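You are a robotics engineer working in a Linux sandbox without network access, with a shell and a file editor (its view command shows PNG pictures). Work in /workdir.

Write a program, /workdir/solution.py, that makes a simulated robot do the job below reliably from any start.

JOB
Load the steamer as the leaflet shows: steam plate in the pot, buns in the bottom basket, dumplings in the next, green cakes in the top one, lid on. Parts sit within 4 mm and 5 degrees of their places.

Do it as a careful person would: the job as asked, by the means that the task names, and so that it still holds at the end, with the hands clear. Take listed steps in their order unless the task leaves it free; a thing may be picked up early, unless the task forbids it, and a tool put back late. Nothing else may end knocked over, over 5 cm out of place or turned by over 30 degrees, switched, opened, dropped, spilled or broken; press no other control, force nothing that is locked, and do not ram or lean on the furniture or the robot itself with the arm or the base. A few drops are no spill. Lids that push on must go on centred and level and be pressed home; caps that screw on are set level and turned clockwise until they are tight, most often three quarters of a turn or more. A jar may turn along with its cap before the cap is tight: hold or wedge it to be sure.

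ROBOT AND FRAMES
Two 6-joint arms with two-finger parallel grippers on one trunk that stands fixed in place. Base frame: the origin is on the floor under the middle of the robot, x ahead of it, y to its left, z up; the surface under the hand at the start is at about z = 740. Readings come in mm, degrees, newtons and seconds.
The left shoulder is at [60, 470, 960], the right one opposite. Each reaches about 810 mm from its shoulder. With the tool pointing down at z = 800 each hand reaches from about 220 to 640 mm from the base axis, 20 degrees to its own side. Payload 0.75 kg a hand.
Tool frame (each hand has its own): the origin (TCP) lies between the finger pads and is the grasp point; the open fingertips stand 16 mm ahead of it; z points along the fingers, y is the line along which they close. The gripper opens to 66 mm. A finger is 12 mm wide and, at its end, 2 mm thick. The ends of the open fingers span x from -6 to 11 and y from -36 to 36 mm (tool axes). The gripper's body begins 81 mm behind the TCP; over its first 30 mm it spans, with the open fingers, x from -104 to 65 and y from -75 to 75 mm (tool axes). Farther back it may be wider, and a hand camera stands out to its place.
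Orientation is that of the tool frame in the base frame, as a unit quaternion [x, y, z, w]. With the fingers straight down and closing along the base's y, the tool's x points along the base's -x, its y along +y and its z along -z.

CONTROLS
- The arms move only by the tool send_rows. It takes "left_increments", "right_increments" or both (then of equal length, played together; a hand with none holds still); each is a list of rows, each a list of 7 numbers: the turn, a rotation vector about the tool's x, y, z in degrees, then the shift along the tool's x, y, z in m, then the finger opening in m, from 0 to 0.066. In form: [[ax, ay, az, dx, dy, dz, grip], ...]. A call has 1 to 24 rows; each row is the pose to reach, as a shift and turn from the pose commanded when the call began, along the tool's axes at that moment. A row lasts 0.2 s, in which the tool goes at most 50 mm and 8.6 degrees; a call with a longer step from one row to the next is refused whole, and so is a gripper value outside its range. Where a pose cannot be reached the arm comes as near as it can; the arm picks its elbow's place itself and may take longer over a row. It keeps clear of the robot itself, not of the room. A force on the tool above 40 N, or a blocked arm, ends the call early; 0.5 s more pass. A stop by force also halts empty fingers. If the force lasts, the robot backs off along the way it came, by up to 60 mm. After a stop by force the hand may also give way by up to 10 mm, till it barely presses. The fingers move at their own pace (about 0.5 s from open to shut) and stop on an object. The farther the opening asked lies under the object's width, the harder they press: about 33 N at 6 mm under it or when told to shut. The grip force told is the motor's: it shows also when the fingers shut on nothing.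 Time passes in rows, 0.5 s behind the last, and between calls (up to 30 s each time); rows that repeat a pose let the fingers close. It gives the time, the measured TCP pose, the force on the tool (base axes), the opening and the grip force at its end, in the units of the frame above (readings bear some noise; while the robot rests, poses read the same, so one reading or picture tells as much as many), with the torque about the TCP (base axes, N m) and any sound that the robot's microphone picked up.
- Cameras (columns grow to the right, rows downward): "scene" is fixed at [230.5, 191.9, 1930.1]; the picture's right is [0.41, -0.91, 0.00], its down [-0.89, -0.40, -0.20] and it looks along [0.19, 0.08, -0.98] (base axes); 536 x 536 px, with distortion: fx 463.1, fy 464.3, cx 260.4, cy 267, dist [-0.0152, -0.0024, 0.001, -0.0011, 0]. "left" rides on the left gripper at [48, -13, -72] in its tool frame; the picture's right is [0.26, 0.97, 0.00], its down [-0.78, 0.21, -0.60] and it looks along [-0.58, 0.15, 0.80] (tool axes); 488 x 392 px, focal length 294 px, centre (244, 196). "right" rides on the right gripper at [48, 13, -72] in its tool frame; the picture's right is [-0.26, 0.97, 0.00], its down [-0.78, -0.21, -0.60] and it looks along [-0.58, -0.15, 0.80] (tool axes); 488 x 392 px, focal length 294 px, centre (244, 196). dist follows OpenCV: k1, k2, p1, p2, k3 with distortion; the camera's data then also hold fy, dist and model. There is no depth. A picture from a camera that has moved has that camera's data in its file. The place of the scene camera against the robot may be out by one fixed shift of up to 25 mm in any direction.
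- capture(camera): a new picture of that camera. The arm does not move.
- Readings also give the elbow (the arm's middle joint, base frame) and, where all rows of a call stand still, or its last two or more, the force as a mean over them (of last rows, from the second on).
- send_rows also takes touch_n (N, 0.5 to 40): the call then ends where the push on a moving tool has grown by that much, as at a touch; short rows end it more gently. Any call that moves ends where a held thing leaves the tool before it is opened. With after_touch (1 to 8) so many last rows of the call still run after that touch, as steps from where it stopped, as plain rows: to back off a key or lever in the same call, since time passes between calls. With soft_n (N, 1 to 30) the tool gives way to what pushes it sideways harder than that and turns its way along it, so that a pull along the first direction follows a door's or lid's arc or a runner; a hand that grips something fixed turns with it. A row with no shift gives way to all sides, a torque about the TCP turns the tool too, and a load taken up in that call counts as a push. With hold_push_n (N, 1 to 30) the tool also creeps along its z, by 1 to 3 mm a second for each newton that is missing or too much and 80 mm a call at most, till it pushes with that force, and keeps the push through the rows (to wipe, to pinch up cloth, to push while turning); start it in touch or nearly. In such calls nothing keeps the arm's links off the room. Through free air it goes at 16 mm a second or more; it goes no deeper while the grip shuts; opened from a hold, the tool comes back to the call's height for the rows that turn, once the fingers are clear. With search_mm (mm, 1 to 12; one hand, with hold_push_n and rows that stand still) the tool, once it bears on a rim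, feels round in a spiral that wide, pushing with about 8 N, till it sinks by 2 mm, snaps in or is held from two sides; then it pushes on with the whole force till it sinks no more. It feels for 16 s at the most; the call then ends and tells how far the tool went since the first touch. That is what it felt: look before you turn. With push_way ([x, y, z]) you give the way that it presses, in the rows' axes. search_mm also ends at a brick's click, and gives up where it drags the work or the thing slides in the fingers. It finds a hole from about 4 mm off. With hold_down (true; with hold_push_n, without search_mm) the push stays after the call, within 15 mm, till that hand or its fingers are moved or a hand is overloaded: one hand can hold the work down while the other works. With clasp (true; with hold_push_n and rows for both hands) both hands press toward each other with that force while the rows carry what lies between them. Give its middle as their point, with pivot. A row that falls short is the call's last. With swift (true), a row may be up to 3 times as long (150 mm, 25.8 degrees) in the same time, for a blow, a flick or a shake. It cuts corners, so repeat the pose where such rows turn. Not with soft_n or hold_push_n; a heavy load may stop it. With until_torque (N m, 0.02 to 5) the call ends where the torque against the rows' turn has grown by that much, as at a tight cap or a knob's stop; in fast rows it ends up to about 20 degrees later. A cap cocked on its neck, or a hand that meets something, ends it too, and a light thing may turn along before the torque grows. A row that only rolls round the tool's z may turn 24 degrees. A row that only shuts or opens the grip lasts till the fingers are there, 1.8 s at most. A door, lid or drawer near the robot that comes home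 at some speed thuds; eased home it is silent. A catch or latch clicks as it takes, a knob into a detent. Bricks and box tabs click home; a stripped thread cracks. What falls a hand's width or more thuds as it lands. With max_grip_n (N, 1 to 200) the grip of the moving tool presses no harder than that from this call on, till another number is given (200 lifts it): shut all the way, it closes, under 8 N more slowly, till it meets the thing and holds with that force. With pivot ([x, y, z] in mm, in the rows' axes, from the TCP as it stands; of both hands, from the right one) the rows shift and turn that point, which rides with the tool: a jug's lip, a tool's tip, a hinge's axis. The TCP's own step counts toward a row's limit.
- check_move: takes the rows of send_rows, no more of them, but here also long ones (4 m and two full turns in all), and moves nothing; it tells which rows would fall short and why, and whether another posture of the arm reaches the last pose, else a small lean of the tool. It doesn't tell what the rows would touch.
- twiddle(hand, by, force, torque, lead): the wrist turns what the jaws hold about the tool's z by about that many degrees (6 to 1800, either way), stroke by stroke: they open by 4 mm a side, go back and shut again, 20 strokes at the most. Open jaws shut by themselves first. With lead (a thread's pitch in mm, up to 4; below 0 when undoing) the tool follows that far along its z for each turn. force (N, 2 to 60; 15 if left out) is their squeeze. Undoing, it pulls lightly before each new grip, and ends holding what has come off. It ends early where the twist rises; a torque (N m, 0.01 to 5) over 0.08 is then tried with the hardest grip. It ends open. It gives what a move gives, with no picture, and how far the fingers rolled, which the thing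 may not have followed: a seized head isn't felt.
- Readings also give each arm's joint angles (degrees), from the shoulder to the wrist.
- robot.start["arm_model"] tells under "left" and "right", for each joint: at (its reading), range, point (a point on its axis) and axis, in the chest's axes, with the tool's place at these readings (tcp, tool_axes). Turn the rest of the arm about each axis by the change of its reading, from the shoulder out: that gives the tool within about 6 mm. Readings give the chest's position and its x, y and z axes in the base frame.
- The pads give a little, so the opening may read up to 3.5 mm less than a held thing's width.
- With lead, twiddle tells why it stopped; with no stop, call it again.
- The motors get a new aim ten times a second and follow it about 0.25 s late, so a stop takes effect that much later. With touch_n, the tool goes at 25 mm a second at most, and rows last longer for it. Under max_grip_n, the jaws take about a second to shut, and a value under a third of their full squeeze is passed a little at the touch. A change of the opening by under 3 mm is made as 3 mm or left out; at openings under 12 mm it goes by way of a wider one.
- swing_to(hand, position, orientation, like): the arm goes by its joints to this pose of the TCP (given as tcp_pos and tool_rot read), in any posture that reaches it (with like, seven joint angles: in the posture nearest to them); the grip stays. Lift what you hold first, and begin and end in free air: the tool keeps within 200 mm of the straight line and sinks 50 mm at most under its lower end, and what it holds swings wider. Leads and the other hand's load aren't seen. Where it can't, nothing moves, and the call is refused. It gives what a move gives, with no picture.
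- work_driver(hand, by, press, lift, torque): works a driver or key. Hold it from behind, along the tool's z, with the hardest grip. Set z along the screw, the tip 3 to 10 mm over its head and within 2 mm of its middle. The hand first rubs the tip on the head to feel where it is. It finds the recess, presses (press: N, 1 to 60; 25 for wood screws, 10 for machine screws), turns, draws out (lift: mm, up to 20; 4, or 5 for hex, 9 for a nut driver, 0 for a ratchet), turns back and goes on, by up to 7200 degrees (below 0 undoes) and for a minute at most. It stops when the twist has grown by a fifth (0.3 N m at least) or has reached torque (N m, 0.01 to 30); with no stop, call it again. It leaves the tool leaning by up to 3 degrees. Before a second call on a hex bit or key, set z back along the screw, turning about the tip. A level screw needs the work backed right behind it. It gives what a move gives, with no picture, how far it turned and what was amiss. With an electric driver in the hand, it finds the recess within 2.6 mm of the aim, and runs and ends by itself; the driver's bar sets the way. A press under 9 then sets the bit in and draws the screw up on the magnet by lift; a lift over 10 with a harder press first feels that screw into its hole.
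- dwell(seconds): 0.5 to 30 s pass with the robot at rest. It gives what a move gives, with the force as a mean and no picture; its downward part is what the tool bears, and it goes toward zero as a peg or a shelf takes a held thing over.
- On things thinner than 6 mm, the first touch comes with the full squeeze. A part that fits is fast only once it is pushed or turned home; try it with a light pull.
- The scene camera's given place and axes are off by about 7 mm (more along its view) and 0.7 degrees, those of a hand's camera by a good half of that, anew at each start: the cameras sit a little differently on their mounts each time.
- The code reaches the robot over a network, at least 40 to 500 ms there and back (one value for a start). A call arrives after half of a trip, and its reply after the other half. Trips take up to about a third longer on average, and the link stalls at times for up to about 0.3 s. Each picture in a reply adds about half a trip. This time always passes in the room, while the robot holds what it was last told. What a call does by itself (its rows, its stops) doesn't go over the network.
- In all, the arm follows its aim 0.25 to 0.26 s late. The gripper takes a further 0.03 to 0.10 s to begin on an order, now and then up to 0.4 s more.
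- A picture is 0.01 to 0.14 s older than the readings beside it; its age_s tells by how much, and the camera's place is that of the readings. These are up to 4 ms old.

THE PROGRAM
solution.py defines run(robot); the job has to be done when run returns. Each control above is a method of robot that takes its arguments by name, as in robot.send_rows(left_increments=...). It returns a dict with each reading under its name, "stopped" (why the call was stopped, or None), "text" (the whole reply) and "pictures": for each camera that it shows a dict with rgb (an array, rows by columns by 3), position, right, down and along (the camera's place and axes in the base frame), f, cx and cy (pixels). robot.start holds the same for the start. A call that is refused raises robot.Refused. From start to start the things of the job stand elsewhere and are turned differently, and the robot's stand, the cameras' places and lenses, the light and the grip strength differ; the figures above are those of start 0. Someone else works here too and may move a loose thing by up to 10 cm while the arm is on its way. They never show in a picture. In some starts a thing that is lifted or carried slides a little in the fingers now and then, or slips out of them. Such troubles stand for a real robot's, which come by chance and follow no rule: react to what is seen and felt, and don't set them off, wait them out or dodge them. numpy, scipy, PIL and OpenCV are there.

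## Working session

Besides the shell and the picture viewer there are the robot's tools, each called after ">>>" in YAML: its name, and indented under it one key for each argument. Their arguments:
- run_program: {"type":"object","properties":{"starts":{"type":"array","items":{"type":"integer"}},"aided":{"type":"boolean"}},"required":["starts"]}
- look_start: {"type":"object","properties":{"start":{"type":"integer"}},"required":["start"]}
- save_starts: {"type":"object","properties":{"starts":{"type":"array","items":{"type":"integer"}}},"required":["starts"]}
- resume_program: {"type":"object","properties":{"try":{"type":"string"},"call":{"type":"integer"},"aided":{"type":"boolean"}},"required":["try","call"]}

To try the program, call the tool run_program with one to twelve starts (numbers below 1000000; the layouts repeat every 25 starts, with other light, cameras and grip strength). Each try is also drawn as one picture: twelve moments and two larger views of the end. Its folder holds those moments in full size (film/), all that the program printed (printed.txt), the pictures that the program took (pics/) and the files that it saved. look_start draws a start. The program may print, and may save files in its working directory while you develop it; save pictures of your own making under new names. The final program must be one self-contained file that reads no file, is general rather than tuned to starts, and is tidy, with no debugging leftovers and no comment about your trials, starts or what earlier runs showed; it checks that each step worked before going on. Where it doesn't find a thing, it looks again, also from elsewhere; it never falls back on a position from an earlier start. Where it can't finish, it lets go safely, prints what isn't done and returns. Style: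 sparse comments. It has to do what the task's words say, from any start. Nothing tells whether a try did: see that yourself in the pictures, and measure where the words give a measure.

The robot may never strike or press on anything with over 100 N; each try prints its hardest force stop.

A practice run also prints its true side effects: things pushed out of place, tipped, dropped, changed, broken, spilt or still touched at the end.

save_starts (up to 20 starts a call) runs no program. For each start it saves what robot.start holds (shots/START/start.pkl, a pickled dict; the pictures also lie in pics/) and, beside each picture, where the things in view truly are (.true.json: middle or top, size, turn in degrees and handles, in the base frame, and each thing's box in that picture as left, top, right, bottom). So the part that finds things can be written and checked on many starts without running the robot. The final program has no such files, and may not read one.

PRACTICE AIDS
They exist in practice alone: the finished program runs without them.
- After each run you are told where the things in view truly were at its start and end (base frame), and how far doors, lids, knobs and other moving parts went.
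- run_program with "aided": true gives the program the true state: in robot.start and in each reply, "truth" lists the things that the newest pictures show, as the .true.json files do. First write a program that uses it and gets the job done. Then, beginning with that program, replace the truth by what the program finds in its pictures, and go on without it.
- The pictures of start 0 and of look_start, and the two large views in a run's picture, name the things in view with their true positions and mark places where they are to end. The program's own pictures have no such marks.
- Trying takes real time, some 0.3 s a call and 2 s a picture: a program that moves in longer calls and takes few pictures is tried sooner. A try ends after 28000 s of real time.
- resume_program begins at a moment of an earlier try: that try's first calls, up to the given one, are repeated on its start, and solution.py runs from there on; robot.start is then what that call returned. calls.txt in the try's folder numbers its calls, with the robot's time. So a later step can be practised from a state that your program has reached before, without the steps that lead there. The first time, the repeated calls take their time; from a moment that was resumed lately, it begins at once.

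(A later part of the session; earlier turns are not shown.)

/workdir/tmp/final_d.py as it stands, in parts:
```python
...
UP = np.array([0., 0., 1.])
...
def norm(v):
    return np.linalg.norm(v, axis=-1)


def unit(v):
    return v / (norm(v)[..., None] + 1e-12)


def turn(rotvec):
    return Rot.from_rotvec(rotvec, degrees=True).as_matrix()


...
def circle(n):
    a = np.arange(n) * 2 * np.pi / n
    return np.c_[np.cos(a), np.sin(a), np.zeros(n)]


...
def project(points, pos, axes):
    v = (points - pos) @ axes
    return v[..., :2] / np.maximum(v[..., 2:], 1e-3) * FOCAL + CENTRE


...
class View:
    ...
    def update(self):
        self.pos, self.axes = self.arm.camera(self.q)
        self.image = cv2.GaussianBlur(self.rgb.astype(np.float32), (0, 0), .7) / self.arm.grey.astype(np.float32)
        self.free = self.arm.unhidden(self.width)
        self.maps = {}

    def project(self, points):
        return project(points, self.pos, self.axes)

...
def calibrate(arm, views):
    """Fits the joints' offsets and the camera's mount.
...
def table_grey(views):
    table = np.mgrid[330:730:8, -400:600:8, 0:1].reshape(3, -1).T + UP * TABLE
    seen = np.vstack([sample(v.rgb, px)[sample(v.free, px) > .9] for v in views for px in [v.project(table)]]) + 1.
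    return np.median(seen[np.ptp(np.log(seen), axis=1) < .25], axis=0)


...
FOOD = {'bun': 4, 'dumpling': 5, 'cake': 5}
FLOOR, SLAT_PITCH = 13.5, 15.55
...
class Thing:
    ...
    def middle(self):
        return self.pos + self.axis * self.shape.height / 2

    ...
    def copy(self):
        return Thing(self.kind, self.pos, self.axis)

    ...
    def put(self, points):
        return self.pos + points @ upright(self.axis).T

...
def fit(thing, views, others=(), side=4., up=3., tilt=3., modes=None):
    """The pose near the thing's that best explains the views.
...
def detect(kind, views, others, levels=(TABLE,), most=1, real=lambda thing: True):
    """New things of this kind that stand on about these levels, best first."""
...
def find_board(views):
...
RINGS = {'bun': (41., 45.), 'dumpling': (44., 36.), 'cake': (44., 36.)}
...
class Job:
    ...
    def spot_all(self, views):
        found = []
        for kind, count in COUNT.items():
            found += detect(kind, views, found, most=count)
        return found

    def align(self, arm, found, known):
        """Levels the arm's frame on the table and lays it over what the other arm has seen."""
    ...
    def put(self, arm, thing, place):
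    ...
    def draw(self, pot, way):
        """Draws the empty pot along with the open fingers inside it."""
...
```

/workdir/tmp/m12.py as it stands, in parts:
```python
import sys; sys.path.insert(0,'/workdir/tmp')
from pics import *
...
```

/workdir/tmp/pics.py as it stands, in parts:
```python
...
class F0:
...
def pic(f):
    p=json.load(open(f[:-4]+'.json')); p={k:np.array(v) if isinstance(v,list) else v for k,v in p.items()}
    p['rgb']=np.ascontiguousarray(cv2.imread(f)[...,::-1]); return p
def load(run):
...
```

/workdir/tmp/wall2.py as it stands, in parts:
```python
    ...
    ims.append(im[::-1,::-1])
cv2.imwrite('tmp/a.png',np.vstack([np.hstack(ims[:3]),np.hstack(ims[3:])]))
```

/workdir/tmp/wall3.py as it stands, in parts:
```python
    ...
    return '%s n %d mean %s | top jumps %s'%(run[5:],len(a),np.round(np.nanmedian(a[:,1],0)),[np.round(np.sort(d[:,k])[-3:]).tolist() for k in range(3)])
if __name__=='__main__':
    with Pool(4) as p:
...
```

```bash
cd /workdir; cat tmp/pics.py; ls tmp/*.py | tr '\n' ' '; ls runs/029_start140; ls runs/029_start140/pics | head -5; ls runs/029_start140/pics | wc -l
```

```text
import sys; sys.path.insert(0,'/workdir')
from dev import *
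class F0:
    start=pickle.load(open(sorted(glob.glob('/workdir/runs/023_start72/log.pkl'))[0],'rb'))[0][2]
def pic(f):
    p=json.load(open(f[:-4]+'.json')); p={k:np.array(v) if isinstance(v,list) else v for k,v in p.items()}
    p['rgb']=np.ascontiguousarray(cv2.imread(f)[...,::-1]); return p
def load(run):
    files=sorted([f for f in glob.glob(run+'/pics/*.png') if not os.path.basename(f).startswith('000')],key=lambda f:int(os.path.basename(f).split('_')[0]))
    job=Job(F0); arms={a.hand:a for a in job.arms}
    views=[]
    for f in files:
        h='left' if 'left' in f else 'right'; v=View(arms[h],pic(f)); v.name=os.path.basename(f)[:-4]; views.append(v)
    groups=[list(g) for _,g in itertools.groupby(views,key=lambda v:v.arm.hand)]
    for arm,vs in ((job.left,groups[0]),(job.right,groups[1][:16])):
        pts,doubt=calibrate(arm,vs); arm.grey=table_grey(vs)
        for v in vs: v.update()
        job.room.board=find_board(vs); job.align(arm,job.spot_all(vs),job.room.things)
        for v in vs: v.update()
        job.merge(arm,job.spot_all(vs),vs)
    for v in views: v.update()
    return job,views
tmp/axis.py tmp/axis2.py tmp/bask.py tmp/bask2.py tmp/c1.py tmp/c10.py tmp/c11.py tmp/c2.py tmp/c3.py tmp/c4.py tmp/c5.py tmp/c6.py tmp/c7.py tmp/c8.py tmp/c9.py tmp/e1.py tmp/e2.py tmp/e26.py tmp/e27.py tmp/e28.py tmp/e29.py tmp/e3.py tmp/e30.py tmp/ed.py tmp/ev2.py tmp/ev3.py tmp/final_a.py tmp/final_b.py tmp/final_c.py tmp/final_check.py tmp/final_d.py tmp/food.py tmp/food2.py tmp/ha.py tmp/ha2.py tmp/lay.py tmp/ld.py tmp/ld2.py tmp/lean.py tmp/lo.py tmp/lo2.py tmp/lo3.py tmp/lo3l.py tmp/lo4.py tmp/lo4l.py tmp/lo5.py tmp/lo6.py tmp/lo7.py tmp/m1.py tmp/m10.py tmp/m11.py tmp/m12.py tmp/m2.py tmp/m3.py tmp/m4.py tmp/m5.py tmp/m6.py tmp/m7.py tmp/m8.py tmp/m9.py tmp/mem.py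 tmp/moved.py tmp/pics.py tmp/pl.py tmp/pot1.py tmp/pot2.py tmp/potmove.py tmp/prof.py tmp/pv.py tmp/pv2.py tmp/reg.py tmp/s86.py tmp/s86b.py tmp/seq.py tmp/set.py tmp/sl.py tmp/sl2.py tmp/slips.py tmp/t1.py tmp/t10.py tmp/t11.py tmp/t2.py tmp/t3.py tmp/t4.py tmp/t5.py tmp/t6.py tmp/t7.py tmp/t8.py tmp/t9.py tmp/unused.py tmp/v1.py tmp/v2.py tmp/v3.py tmp/wall2.py tmp/wall3.py tmp/wrap.py calls.txt
film
film.png
pics
printed.txt
solution.py
000_left.json
000_left.png
000_right.json
000_right.png
000_scene.json
596
```

View /workdir/runs/029_start140/film.png

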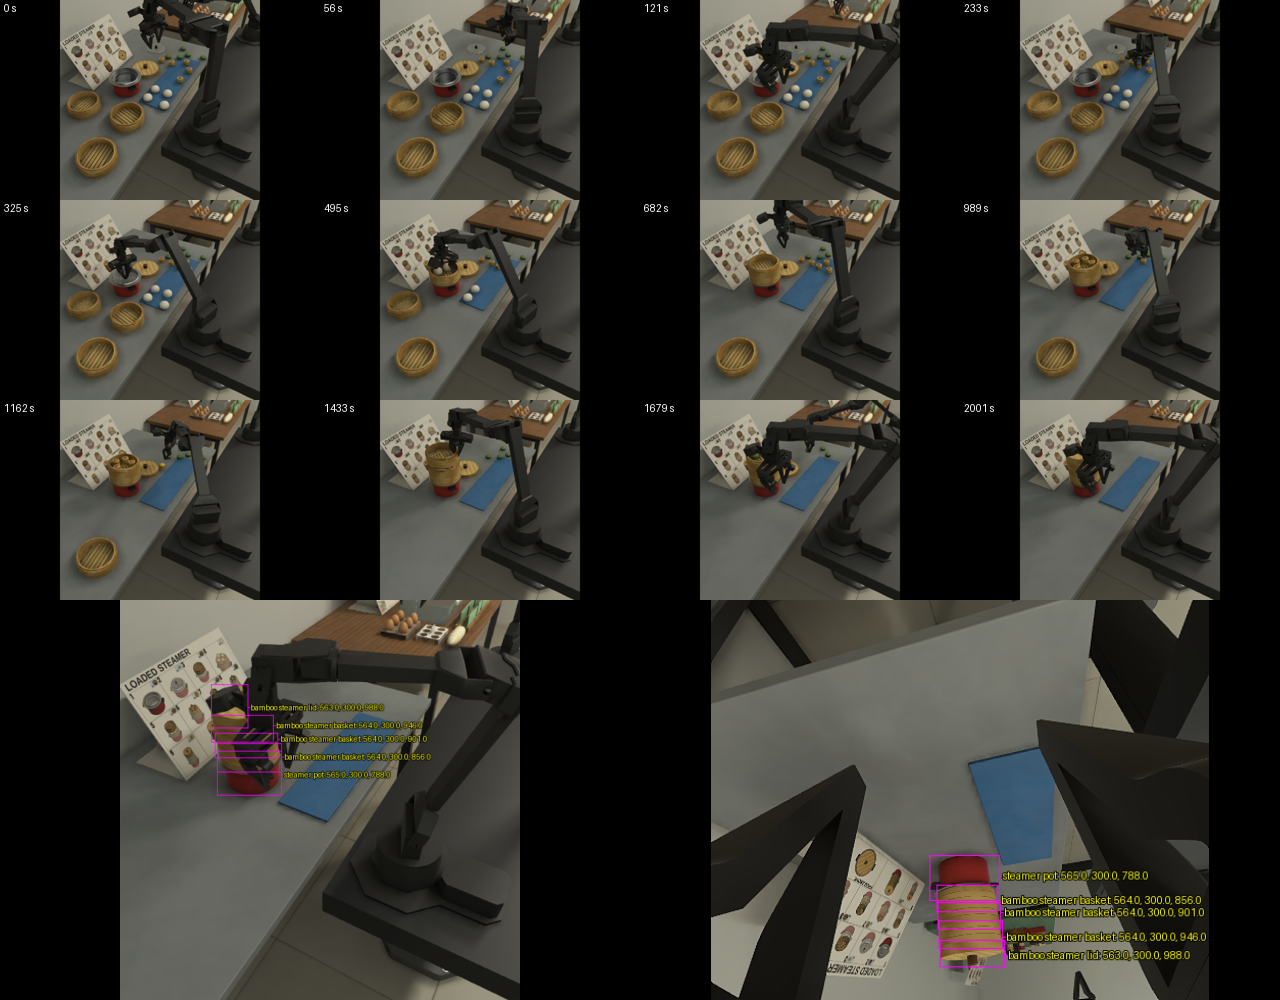

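```bash
cd /workdir; head -c 1500 tmp/food.py; echo ------; head -c 2500 tmp/food2.py; echo -----; wc -l tmp/final_check.py; cat runs/029_start140/pics/$(ls runs/029_start140/pics | grep json | sed -n 100p)
```

```text
import sys,re,numpy as np
def vec(s): return np.array(s.split(),float)
for run in sys.argv[1:]:
    L=[l for l in open(run+'/notes.txt').read().split('\n') if '   follow' not in l and '   route' not in l]
    print('==',run); cur=rel=None
    for i,l in enumerate(L):
        if ' lean ' in l: rel=' '.join(l.split()[2:4])
        m=re.match(r'(\d+) TRANSFER left (bun|dumpling|cake) \[(.*?)\] \[(.*?)\]',l)
        if m:
            cur=dict(call=m[1],kind=m[2],frm=vec(m[3]),to=vec(m[4]),loads=[],rel=rel) if vec(m[4])[2]>800 else None; continue
        if 'TRANSFER' in l or 'failed' in l: cur=None
        if not cur: continue
        w=l.split()
        if w[1]=='plan' and 'down' not in cur: cur['g']=int(w[5])*6-12
        if w[1]=='load': cur['loads'].append(vec(re.search(r'\[(.*?)\]',l)[1]))
        if w[1]=='put': cur['put']=float(w[2])
        if w[1]=='base': cur['base']=vec(re.search(r'\[(.*?)\]',l)[1])
        if w[1]=='down': cur['down']=vec(re.search(r'\[(.*?)\]',l)[1])
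        if w[1]=='refit' and w[2]==cur['kind'] and 'down' in cur:
            a=re.findall(r'\[(.*?)\]',l)
            if np.linalg.norm((vec(a[0])-cur['to'])[:2])<14:
                d=vec(a[0])-cur['to']; f=lambda v:' '.join('%4.1f'%x for x in v)
                print(cur['call'],cur['kind'][:3],'R' if cur['frm'][2]>800 else ' ','lean%3d'%cur['g'],'put%3.0f'%cur['put'],'| load',f(cur['loads'][0][::2]),'>',f(cur['loads'][-1][::2]),'| rel',cur['rel'],'| down',f(cur['down']),'| err',f(d[:2])); cur=None
------
import sys,re,pickle,numpy as np
from scipy.spatial.transform import Rotation as Rot
np.set_printoptions(precision=2,suppress=True,linewidth=200)
def vec(s): return np.array(s.split(),float)
rows=[]
for run in sys.argv[1:]:
    log=pickle.load(open(run+'/log.pkl','rb'))
    L=[l for l in open(run+'/notes.txt').read().split('\n') if '   follow' not in l and '   route' not in l]; cur=None
    for i,l in enumerate(L):
        m=re.match(r'(\d+) TRANSFER left (bun|dumpling|cake) \[(.*?)\] \[(.*?)\]',l)
        if m:
            cur=dict(call=m[1],kind=m[2],frm=vec(m[3]),to=vec(m[4]),loads=[],base=np.zeros(3),run=run) if vec(m[4])[2]>800 else None; continue
        if 'TRANSFER' in l or 'failed' in l: cur=None
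        if not cur: continue
        w=l.split()
        if w[1]=='load': cur['loads'].append(vec(re.search(r'\[(.*?)\]',l)[1]))
        if w[1]=='base': cur['base']=vec(re.search(r'\[(.*?)\]',l)[1])
        if w[1]=='down':
            cur['down']=vec(re.search(r'\[(.*?)\]',l)[1]); cur['rot']=Rot.from_quat(next(e[2]['left_tool_rot'] for e in log[int(w[0])-1::-1] if 'left_tool_rot' in e[2])).as_matrix()
        if w[1]=='refit' and w[2]==cur['kind'] and 'down' in cur:
            a=re.findall(r'\[(.*?)\]',l)
            if np.linalg.norm((vec(a[0])-cur['to'])[:2])<14:
                cur['err']=vec(a[0])-cur['to']; rows.append(cur); cur=None

for kind in ('bun','dumpling','cake'):
    R=[r for r in rows if r['kind']==kind]
    X=[];Y=[]
    for r in R:
        for k in (0,1):
            X.append([(r['down']-r['base'])[k],r['base'][k]]+[(r['rot']@l)[k] for l in (r['loads']+r['loads'][-1:]*2)[:3]]+[0]); Y.append(r['err'][k])
    X=np.array(X);Y=np.array(Y); c=np.linalg.lstsq(X,Y,rcond=None)[0]
    print(kind,len(R),'rms err',Y.std().round(2),'coef [arm, base, load0..3]',c,'resid',(Y-X@c).std().round(2),'rms X',X.std(0))

-----
1749 tmp/final_check.py
{"position": [547.1, 457.4, 1083.8], "right": [0.9646, 0.2616, 0.0334], "down": [0.1883, -0.7719, 0.6072], "along": [0.1847, -0.5794, -0.7938], "f": 293.9, "cx": 244.0, "cy": 196.0, "age_s": 0.055}
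```

```bash
cd /workdir; cat > tmp/audit.py <<'E'
import sys; sys.path.insert(0,'/workdir'); sys.path.insert(0,'/workdir/tmp')
from pics import *
from multiprocessing import Pool
POT={130:(591,237,-30),131:(535,182,-33),132:(515,250,-30),133:(591,284,-31),134:(515,250,-30),135:(592,181,-30),136:(565,250,-30),137:(515,250,-30),138:(586,287,-7),139:(515,200,-30),140:(565,300,-30),141:(540,133,-33)}
def one(n):
    run=glob.glob('/workdir/runs/029_start%d'%n)[0]; job,views=load(run); x,y,yaw=POT[n]
    left=[v for v in views if v.arm.hand=='left'][16:]
    # the stack in the camera's frame, from the last views of the lid
    lid=detect('lid',left[-3:],[],[740+90+135.],1)[0]; out=[]; ims=[]
    for i,kind in enumerate(FOOD):
        radius,first=RINGS[kind]; guess=Thing('basket',[*lid.pos[:2],lid.pos[2]-45*(3-i)])
        ways=circle(FOOD[kind])@turn(UP*(yaw+first)).T; got=None
        for k in range(len(left)-1,2,-1):
            v=left[k]; px=v.project(guess.middle[None])[0]
            if not(norm(v.pos-guess.middle)<420 and unit(guess.middle-v.pos)@v.axes[:,2]>.8): continue
            pieces=[Thing(kind,guess.put(w*radius+UP*FLOOR)) for w in ways]
            colour=v.colour({'bun':'white','dumpling':'yellow','cake':'green'}[kind]) if False else None
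            seen=[fit(p,[v],[guess]+[q for q in pieces if q is not p],side=2.,up=1.,tilt=2.) for p in pieces]
            if all(s.points>15 and s.match>(.45 if kind=='bun' else .55) for s in seen):
                vs=[u for u in left[k-4:k+1] if norm(u.pos-guess.middle)<420 and unit(guess.middle-u.pos)@u.axes[:,2]>.8]
                b=fit(guess,vs,pieces,side=2.,up=1.5,tilt=.5)
                pieces=[Thing(kind,b.put(w*radius+UP*FLOOR)) for w in ways]
                seen=[fit(p,vs,[b]+[q for q in pieces if q is not p],side=3.,up=1.,tilt=3.) for p in pieces]
                if all(s.match>.45 for s in seen):
                    got=(kind,v.name,len(vs),[round(float(norm((s.pos-p.pos)[:2])),1) for s,p in zip(seen,pieces)],'tilt',round(max(float(s.tilt) for s in seen),1),'match',round(min(float(s.match) for s in seen),2))
                    ims.append(draw(v,[],1.,(b.middle,110))); break
        if not got: ims.append(np.zeros((220,220,3),np.uint8))
        out.append(got)
    im=np.hstack(ims).copy(); cv2.putText(im,str(n),(3,16),0,.6,(0,255,255),2)
    return n,out,im
if __name__=='__main__':
    ims=[]
    with Pool(4) as p:
        for n,out,im in p.imap(one,POT):
            print(n,*out,sep='\n   '); ims.append(im)
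    cv2.imwrite('tmp/a.png',np.vstack([np.hstack(ims[i:i+2]) for i in range(0,12,2)]))
E
time OMP_NUM_THREADS=1 OPENBLAS_NUM_THREADS=1 python3 tmp/audit.py
```

```text
Still running in the background as job /tmp/bash_jobs.1000/532e585984e4 (pid 16434).
```

```bash
cat /tmp/bash_jobs.1000/532e585984e4/stdout /tmp/bash_jobs.1000/532e585984e4/stderr; ps aux --sort=-%cpu | head -7 | cut -c1-150; nproc; free -m
```

```text
USER       PID %CPU %MEM    VSZ   RSS TTY      STAT START   TIME COMMAND
agent    16570  4.6  0.0   7112  2288 ?        R    03:24   0:02 ps aux --sort=-%cpu
root        51  1.8  0.0      0     0 ?        R    Dec25  22:51 [kswapd0]
2
               total        used        free      shared  buff/cache   available
Mem:            3984        3898          86          13          71          86
Swap:              0           0           0
```

```bash
kill -- -$(cat /tmp/bash_jobs.1000/532e585984e4/pid); sleep 5; ps aux | grep 'tmp/audit' | grep -v grep | cut -c1-120; free -m; cd /workdir; cmp solution.py tmp/final_d.py && echo same
```

```text
               total        used        free      shared  buff/cache   available
Mem:            3984         302        3765          13          80        3681
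Swap:              0           0           0
same
```

```bash
cd /workdir; cat > tmp/audit.py <<'E'
import sys; sys.path.insert(0,'/workdir'); sys.path.insert(0,'/workdir/tmp')
from pics import *
POT={130:-30,131:-33,132:-30,133:-31,134:-30,135:-30,136:-30,137:-30,138:-7,139:-30,140:-30,141:-33}
def one(n):
    run='/workdir/runs/029_start%d'%n; yaw=POT[n]
    files=sorted([f for f in glob.glob(run+'/pics/*.png') if not os.path.basename(f).startswith('000')],key=lambda f:int(os.path.basename(f).split('_')[0]))
    first=list(itertools.takewhile(lambda f:'left' in os.path.basename(f),files)); left=[f for f in files if 'left' in os.path.basename(f)]
    job=Job(F0); arm=job.left; vs=[View(arm,pic(f)) for f in first]
    calibrate(arm,vs); arm.grey=table_grey(vs)
    for v in vs: v.update()
    job.room.board=find_board(vs); job.align(arm,job.spot_all(vs),[]); del vs
    meta=[json.load(open(f[:-4]+'.json')) for f in left]
    view=functools.lru_cache(12)(lambda k:View(arm,pic(left[k])))
    lid=detect('lid',[view(k) for k in range(len(left)-3,len(left))],[],[740+90+135.],1)[0]; out=[]; ims=[]; k0=len(left)-4
    for i,kind in list(enumerate(FOOD))[::-1]:
        radius,first=RINGS[kind]; guess=Thing('basket',[*lid.pos[:2],lid.pos[2]-46-45*(2-i)])
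        ways=circle(FOOD[kind])@turn(UP*(yaw+first)).T; got=None
        ok=lambda k:150<norm(meta[k]['position']-guess.middle)<420 and unit(guess.middle-meta[k]['position'])@meta[k]['along']>.8
        for k in filter(ok,range(k0,16,-1)):
            pieces=[Thing(kind,guess.put(w*radius+UP*FLOOR)) for w in ways]
            seen=(fit(p,[view(k)],[guess]+[q for q in pieces if q is not p],side=2.,up=1.,tilt=2.) for p in pieces)
            if all(s.points>15 and s.match>(.45 if kind=='bun' else .55) for s in seen):
                vs=[view(j) for j in range(k-4,k+1) if ok(j)]
                b=fit(guess,vs,pieces,side=2.,up=1.5,tilt=.5)
                pieces=[Thing(kind,b.put(w*radius+UP*FLOOR)) for w in ways]
                seen=[fit(p,vs,[b]+[q for q in pieces if q is not p],side=3.,up=1.,tilt=3.) for p in pieces]
                if all(s.match>.45 for s in seen):
                    got='%s %s n%d off %s tilt %.1f match %.2f'%(kind,os.path.basename(left[k]),len(vs),[round(float(norm((s.pos-p.pos)[:2])),1) for s,p in zip(seen,pieces)],max(s.tilt for s in seen),min(s.match for s in seen))
                    ims.insert(0,draw(view(k),[],1.,(b.middle,110))); k0=k-20; break
        if not got: ims.insert(0,np.zeros((220,220,3),np.uint8))
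        out.insert(0,got)
    im=np.hstack(ims).copy(); cv2.putText(im,str(n),(3,16),0,.6,(0,255,255),2); cv2.imwrite('tmp/audit_%d.png'%n,im)
    print(n,*out,sep='\n   ',flush=True)
one(int(sys.argv[1]))
E
ulimit -v 2500000; time (for n in $(seq 130 141); do OMP_NUM_THREADS=1 OPENBLAS_NUM_THREADS=1 timeout 45 python3 tmp/audit.py $n 2>&1 | tail -4; done)
```

```text
130
   bun 387_left.png n5 off [1.8, 0.7, 1.5, 1.6] tilt 3.4 match 0.60
   dumpling 781_left.png n5 off [1.9, 0.7, 1.5, 2.1, 1.9] tilt 1.3 match 0.66
   cake 1099_left.png n5 off [2.2, 0.3, 1.8, 3.5, 3.2] tilt 0.6 match 0.73
131
   bun 376_left.png n5 off [0.8, 0.8, 0.2, 2.4] tilt 4.1 match 0.53
   dumpling 668_left.png n5 off [3.2, 1.4, 1.6, 1.6, 2.5] tilt 0.7 match 0.61
   cake 887_left.png n5 off [2.1, 1.2, 1.0, 1.3, 2.1] tilt 2.1 match 0.68
132
   bun 393_left.png n5 off [2.4, 1.8, 0.9, 1.3] tilt 2.5 match 0.63
   dumpling 592_left.png n5 off [3.3, 1.3, 2.6, 2.7, 2.0] tilt 0.6 match 0.70
   cake 848_left.png n5 off [2.6, 0.6, 1.5, 2.6, 2.8] tilt 1.1 match 0.73
133
   bun 395_left.png n5 off [1.3, 1.5, 1.4, 2.2] tilt 3.6 match 0.67
   dumpling 626_left.png n5 off [3.2, 0.3, 1.0, 2.1, 2.4] tilt 0.8 match 0.69
   cake 843_left.png n5 off [1.5, 0.7, 1.8, 2.0, 2.3] tilt 0.8 match 0.74
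134
   bun 365_left.png n5 off [1.0, 1.3, 1.1, 0.4] tilt 2.7 match 0.65
   dumpling 556_left.png n5 off [0.1, 2.1, 0.8, 0.8, 1.9] tilt 1.3 match 0.65
   cake 752_left.png n5 off [2.0, 1.7, 0.8, 0.9, 0.3] tilt 1.5 match 0.69
135
   bun 379_left.png n5 off [1.4, 1.4, 2.1, 3.1] tilt 3.4 match 0.56
   dumpling 705_left.png n5 off [1.5, 1.6, 3.6, 2.2, 1.6] tilt 2.5 match 0.52
   cake 946_left.png n5 off [2.7, 3.5, 2.1, 2.0, 2.6] tilt 1.5 match 0.65
136
   bun 347_left.png n5 off [1.6, 0.7, 0.9, 1.6] tilt 2.9 match 0.62
   dumpling 546_left.png n5 off [1.6, 0.4, 1.0, 1.0, 1.2] tilt 1.1 match 0.60
   cake 757_left.png n5 off [1.5, 0.7, 1.1, 1.7, 0.9] tilt 1.2 match 0.72
137
   bun 355_left.png n5 off [2.7, 1.6, 1.1, 3.5] tilt 3.8 match 0.56
   dumpling 567_left.png n5 off [2.6, 2.1, 0.9, 1.9, 2.5] tilt 1.3 match 0.60
   cake 829_left.png n5 off [3.1, 1.0, 2.2, 1.2, 1.6] tilt 1.0 match 0.69
138
   bun 351_left.png n5 off [2.3, 2.2, 0.6, 1.6] tilt 2.5 match 0.73
   dumpling 545_left.png n5 off [0.8, 0.8, 1.4, 0.7, 2.0] tilt 0.9 match 0.66
   cake 807_left.png n5 off [1.3, 1.9, 0.9, 2.3, 1.2] tilt 1.1 match 0.75
139
   bun 391_left.png n5 off [0.8, 2.8, 1.7, 3.1] tilt 2.9 match 0.55
   dumpling 692_left.png n5 off [1.9, 0.4, 1.7, 1.7, 1.5] tilt 1.7 match 0.64
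   cake 912_left.png n5 off [0.8, 1.4, 0.9, 0.8, 2.5] tilt 1.4 match 0.73
140
   bun 322_left.png n5 off [2.2, 1.2, 1.0, 0.4] tilt 3.5 match 0.58
   dumpling 681_left.png n5 off [1.9, 0.4, 0.8, 1.7, 0.6] tilt 1.0 match 0.59
   cake 954_left.png n5 off [2.5, 0.8, 0.5, 0.7, 1.7] tilt 1.7 match 0.66
141
   bun 400_left.png n5 off [1.5, 0.7, 0.8, 1.0] tilt 3.5 match 0.55
   dumpling 629_left.png n5 off [1.5, 2.0, 2.0, 2.2, 1.8] tilt 1.0 match 0.63
   cake 902_left.png n5 off [1.4, 1.8, 0.6, 2.7, 1.0] tilt 1.5 match 0.73
real	4m33.026s
user	4m57.803s
sys	0m13.110s
```

```bash
cd /workdir; python3 - <<'E'
import cv2,numpy as np
ims=[cv2.imread('tmp/audit_%d.png'%n) for n in range(130,142)]
cv2.imwrite('tmp/a.png',np.vstack([np.hstack(ims[i:i+2]) for i in range(0,12,2)]))
E
cat runs/029_start1*/printed.txt | sort | uniq -c; grep -l slipped runs/029_start1*/printed.txt; cmp solution.py runs/029_start141/solution.py && echo same; grep -n 'open(\|truth\|dbg\|pickle\|import os' solution.py; grep -n '#' solution.py | cut -c1-170
```

```text
     12 the steamer is loaded
      1 trying again: the basket had been moved
      2 trying again: the bun had been moved
      2 trying again: the bun slipped out of the fingers
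      1 trying again: the cake had been moved
      2 trying again: the cake slipped out of the fingers
      2 trying again: the dumpling had been moved
      6 trying again: the dumpling slipped out of the fingers
      2 trying again: the lid slipped out of the fingers
runs/029_start130/printed.txt
runs/029_start132/printed.txt
runs/029_start133/printed.txt
runs/029_start139/printed.txt
runs/029_start140/printed.txt
same
40:# ---------------------------------------------------------------- kinematics
111:# ---------------------------------------------------------------- pictures
113:# One finger as the hand camera sees it, y counted outward from its pad.
182:# ---------------------------------------------------------------- self-calibration
278:# ---------------------------------------------------------------- things and their outlines
486:# ---------------------------------------------------------------- finding things
622:    red = cv2.morphologyEx(red, cv2.MORPH_CLOSE, np.ones((1, 21)))  # across highlights
630:# ---------------------------------------------------------------- one arm
632:# Friction holds a joint within a band about its sagged command. Degrees, and degrees per m of lever.
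698:        if reply['stopped'] or short:  # rows count from the commanded pose, which is now known only roughly
780:# ---------------------------------------------------------------- the room and what fits in it
795:# Front and top of the robot's stand, with the distance that the arms keep from it.
938:# ---------------------------------------------------------------- grasps
941:# Radius and height of the spot that is pinched, its width, the force.
990:# ---------------------------------------------------------------- the job
992:# Tool poses that sweep each arm's side of the table: x, y, z, yaw, lean, roll.
1006:# From its resting pose the right camera watches the pot.
1009:# Where the leaflet puts things: height on the part below, and the foods' radius and first angle from the far handle.
1012:# The tilt from which food falls back on its foot.
1014:# The share of its outline that has to show for a thing to count as there. A bun's is often lost in shade.
1018:# A pot farther than this from the left shoulder is slid nearer, by at most so much.
1071:    # ------------------------------------------------------------ moving about
1117:    # ------------------------------------------------------------ mapping
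1257:            # What fell may have nudged its neighbours or taken their place.
1275:    # ------------------------------------------------------------ planning
1350:    # ------------------------------------------------------------ handling
1407:            # A basket swings about the pinched spot as the pads close on its wall.
1427:        if arm.grasp.axis[2] > -.5:  # held from below or from the side, only to be turned over
1464:        if thing.kind == 'plate' and place.base:  # centred before it enters the pot's collar
1468:        if thing.kind not in ('cake', 'plate'):  # their outlines are unsure this low down
1542:            # Each way is an extra cost, the tilt that is left and the height of the release.
1595:    # ------------------------------------------------------------ the pot
1640:            if found and attempt < 2 and top in self.stack[2:]:  # so little of the pot shows that the basket must agree
1695:    # ------------------------------------------------------------ the leaflet's steps
1736:                    self.relay(part, place)  # to check the basket below, which it may have nudged
1774:            # It has to be in place both as the basket stands and as the pot does.
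```

View /workdir/tmp/a.png

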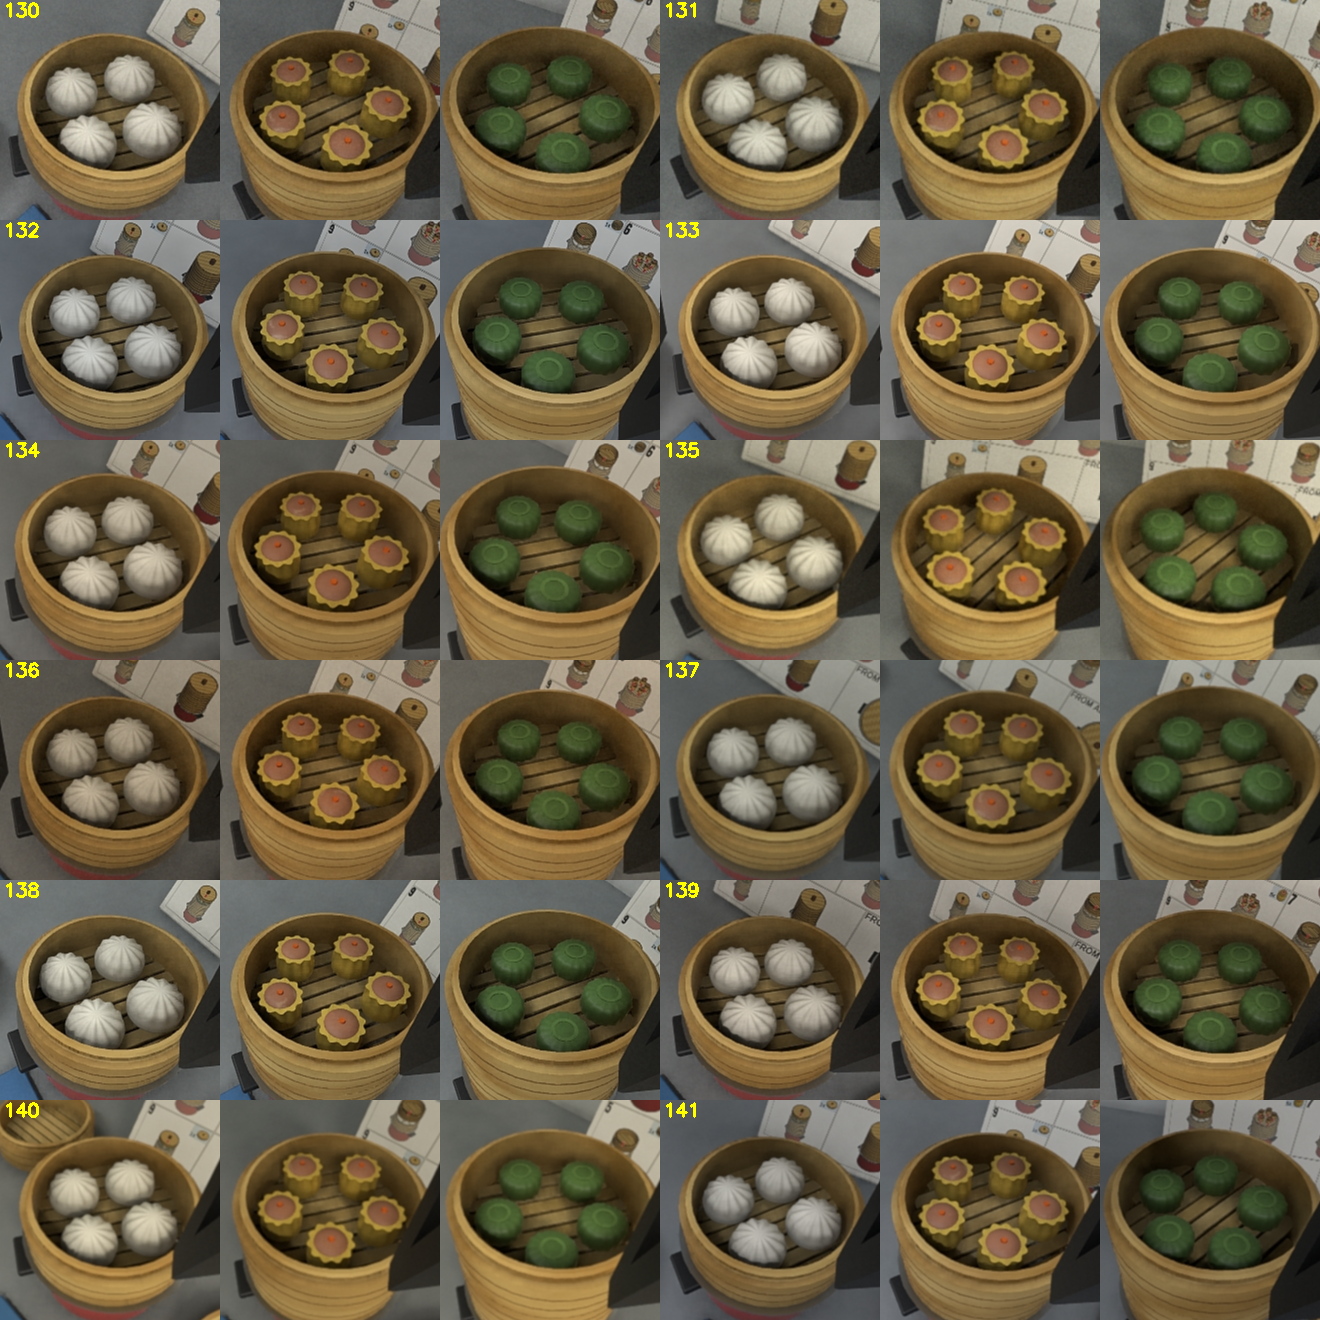

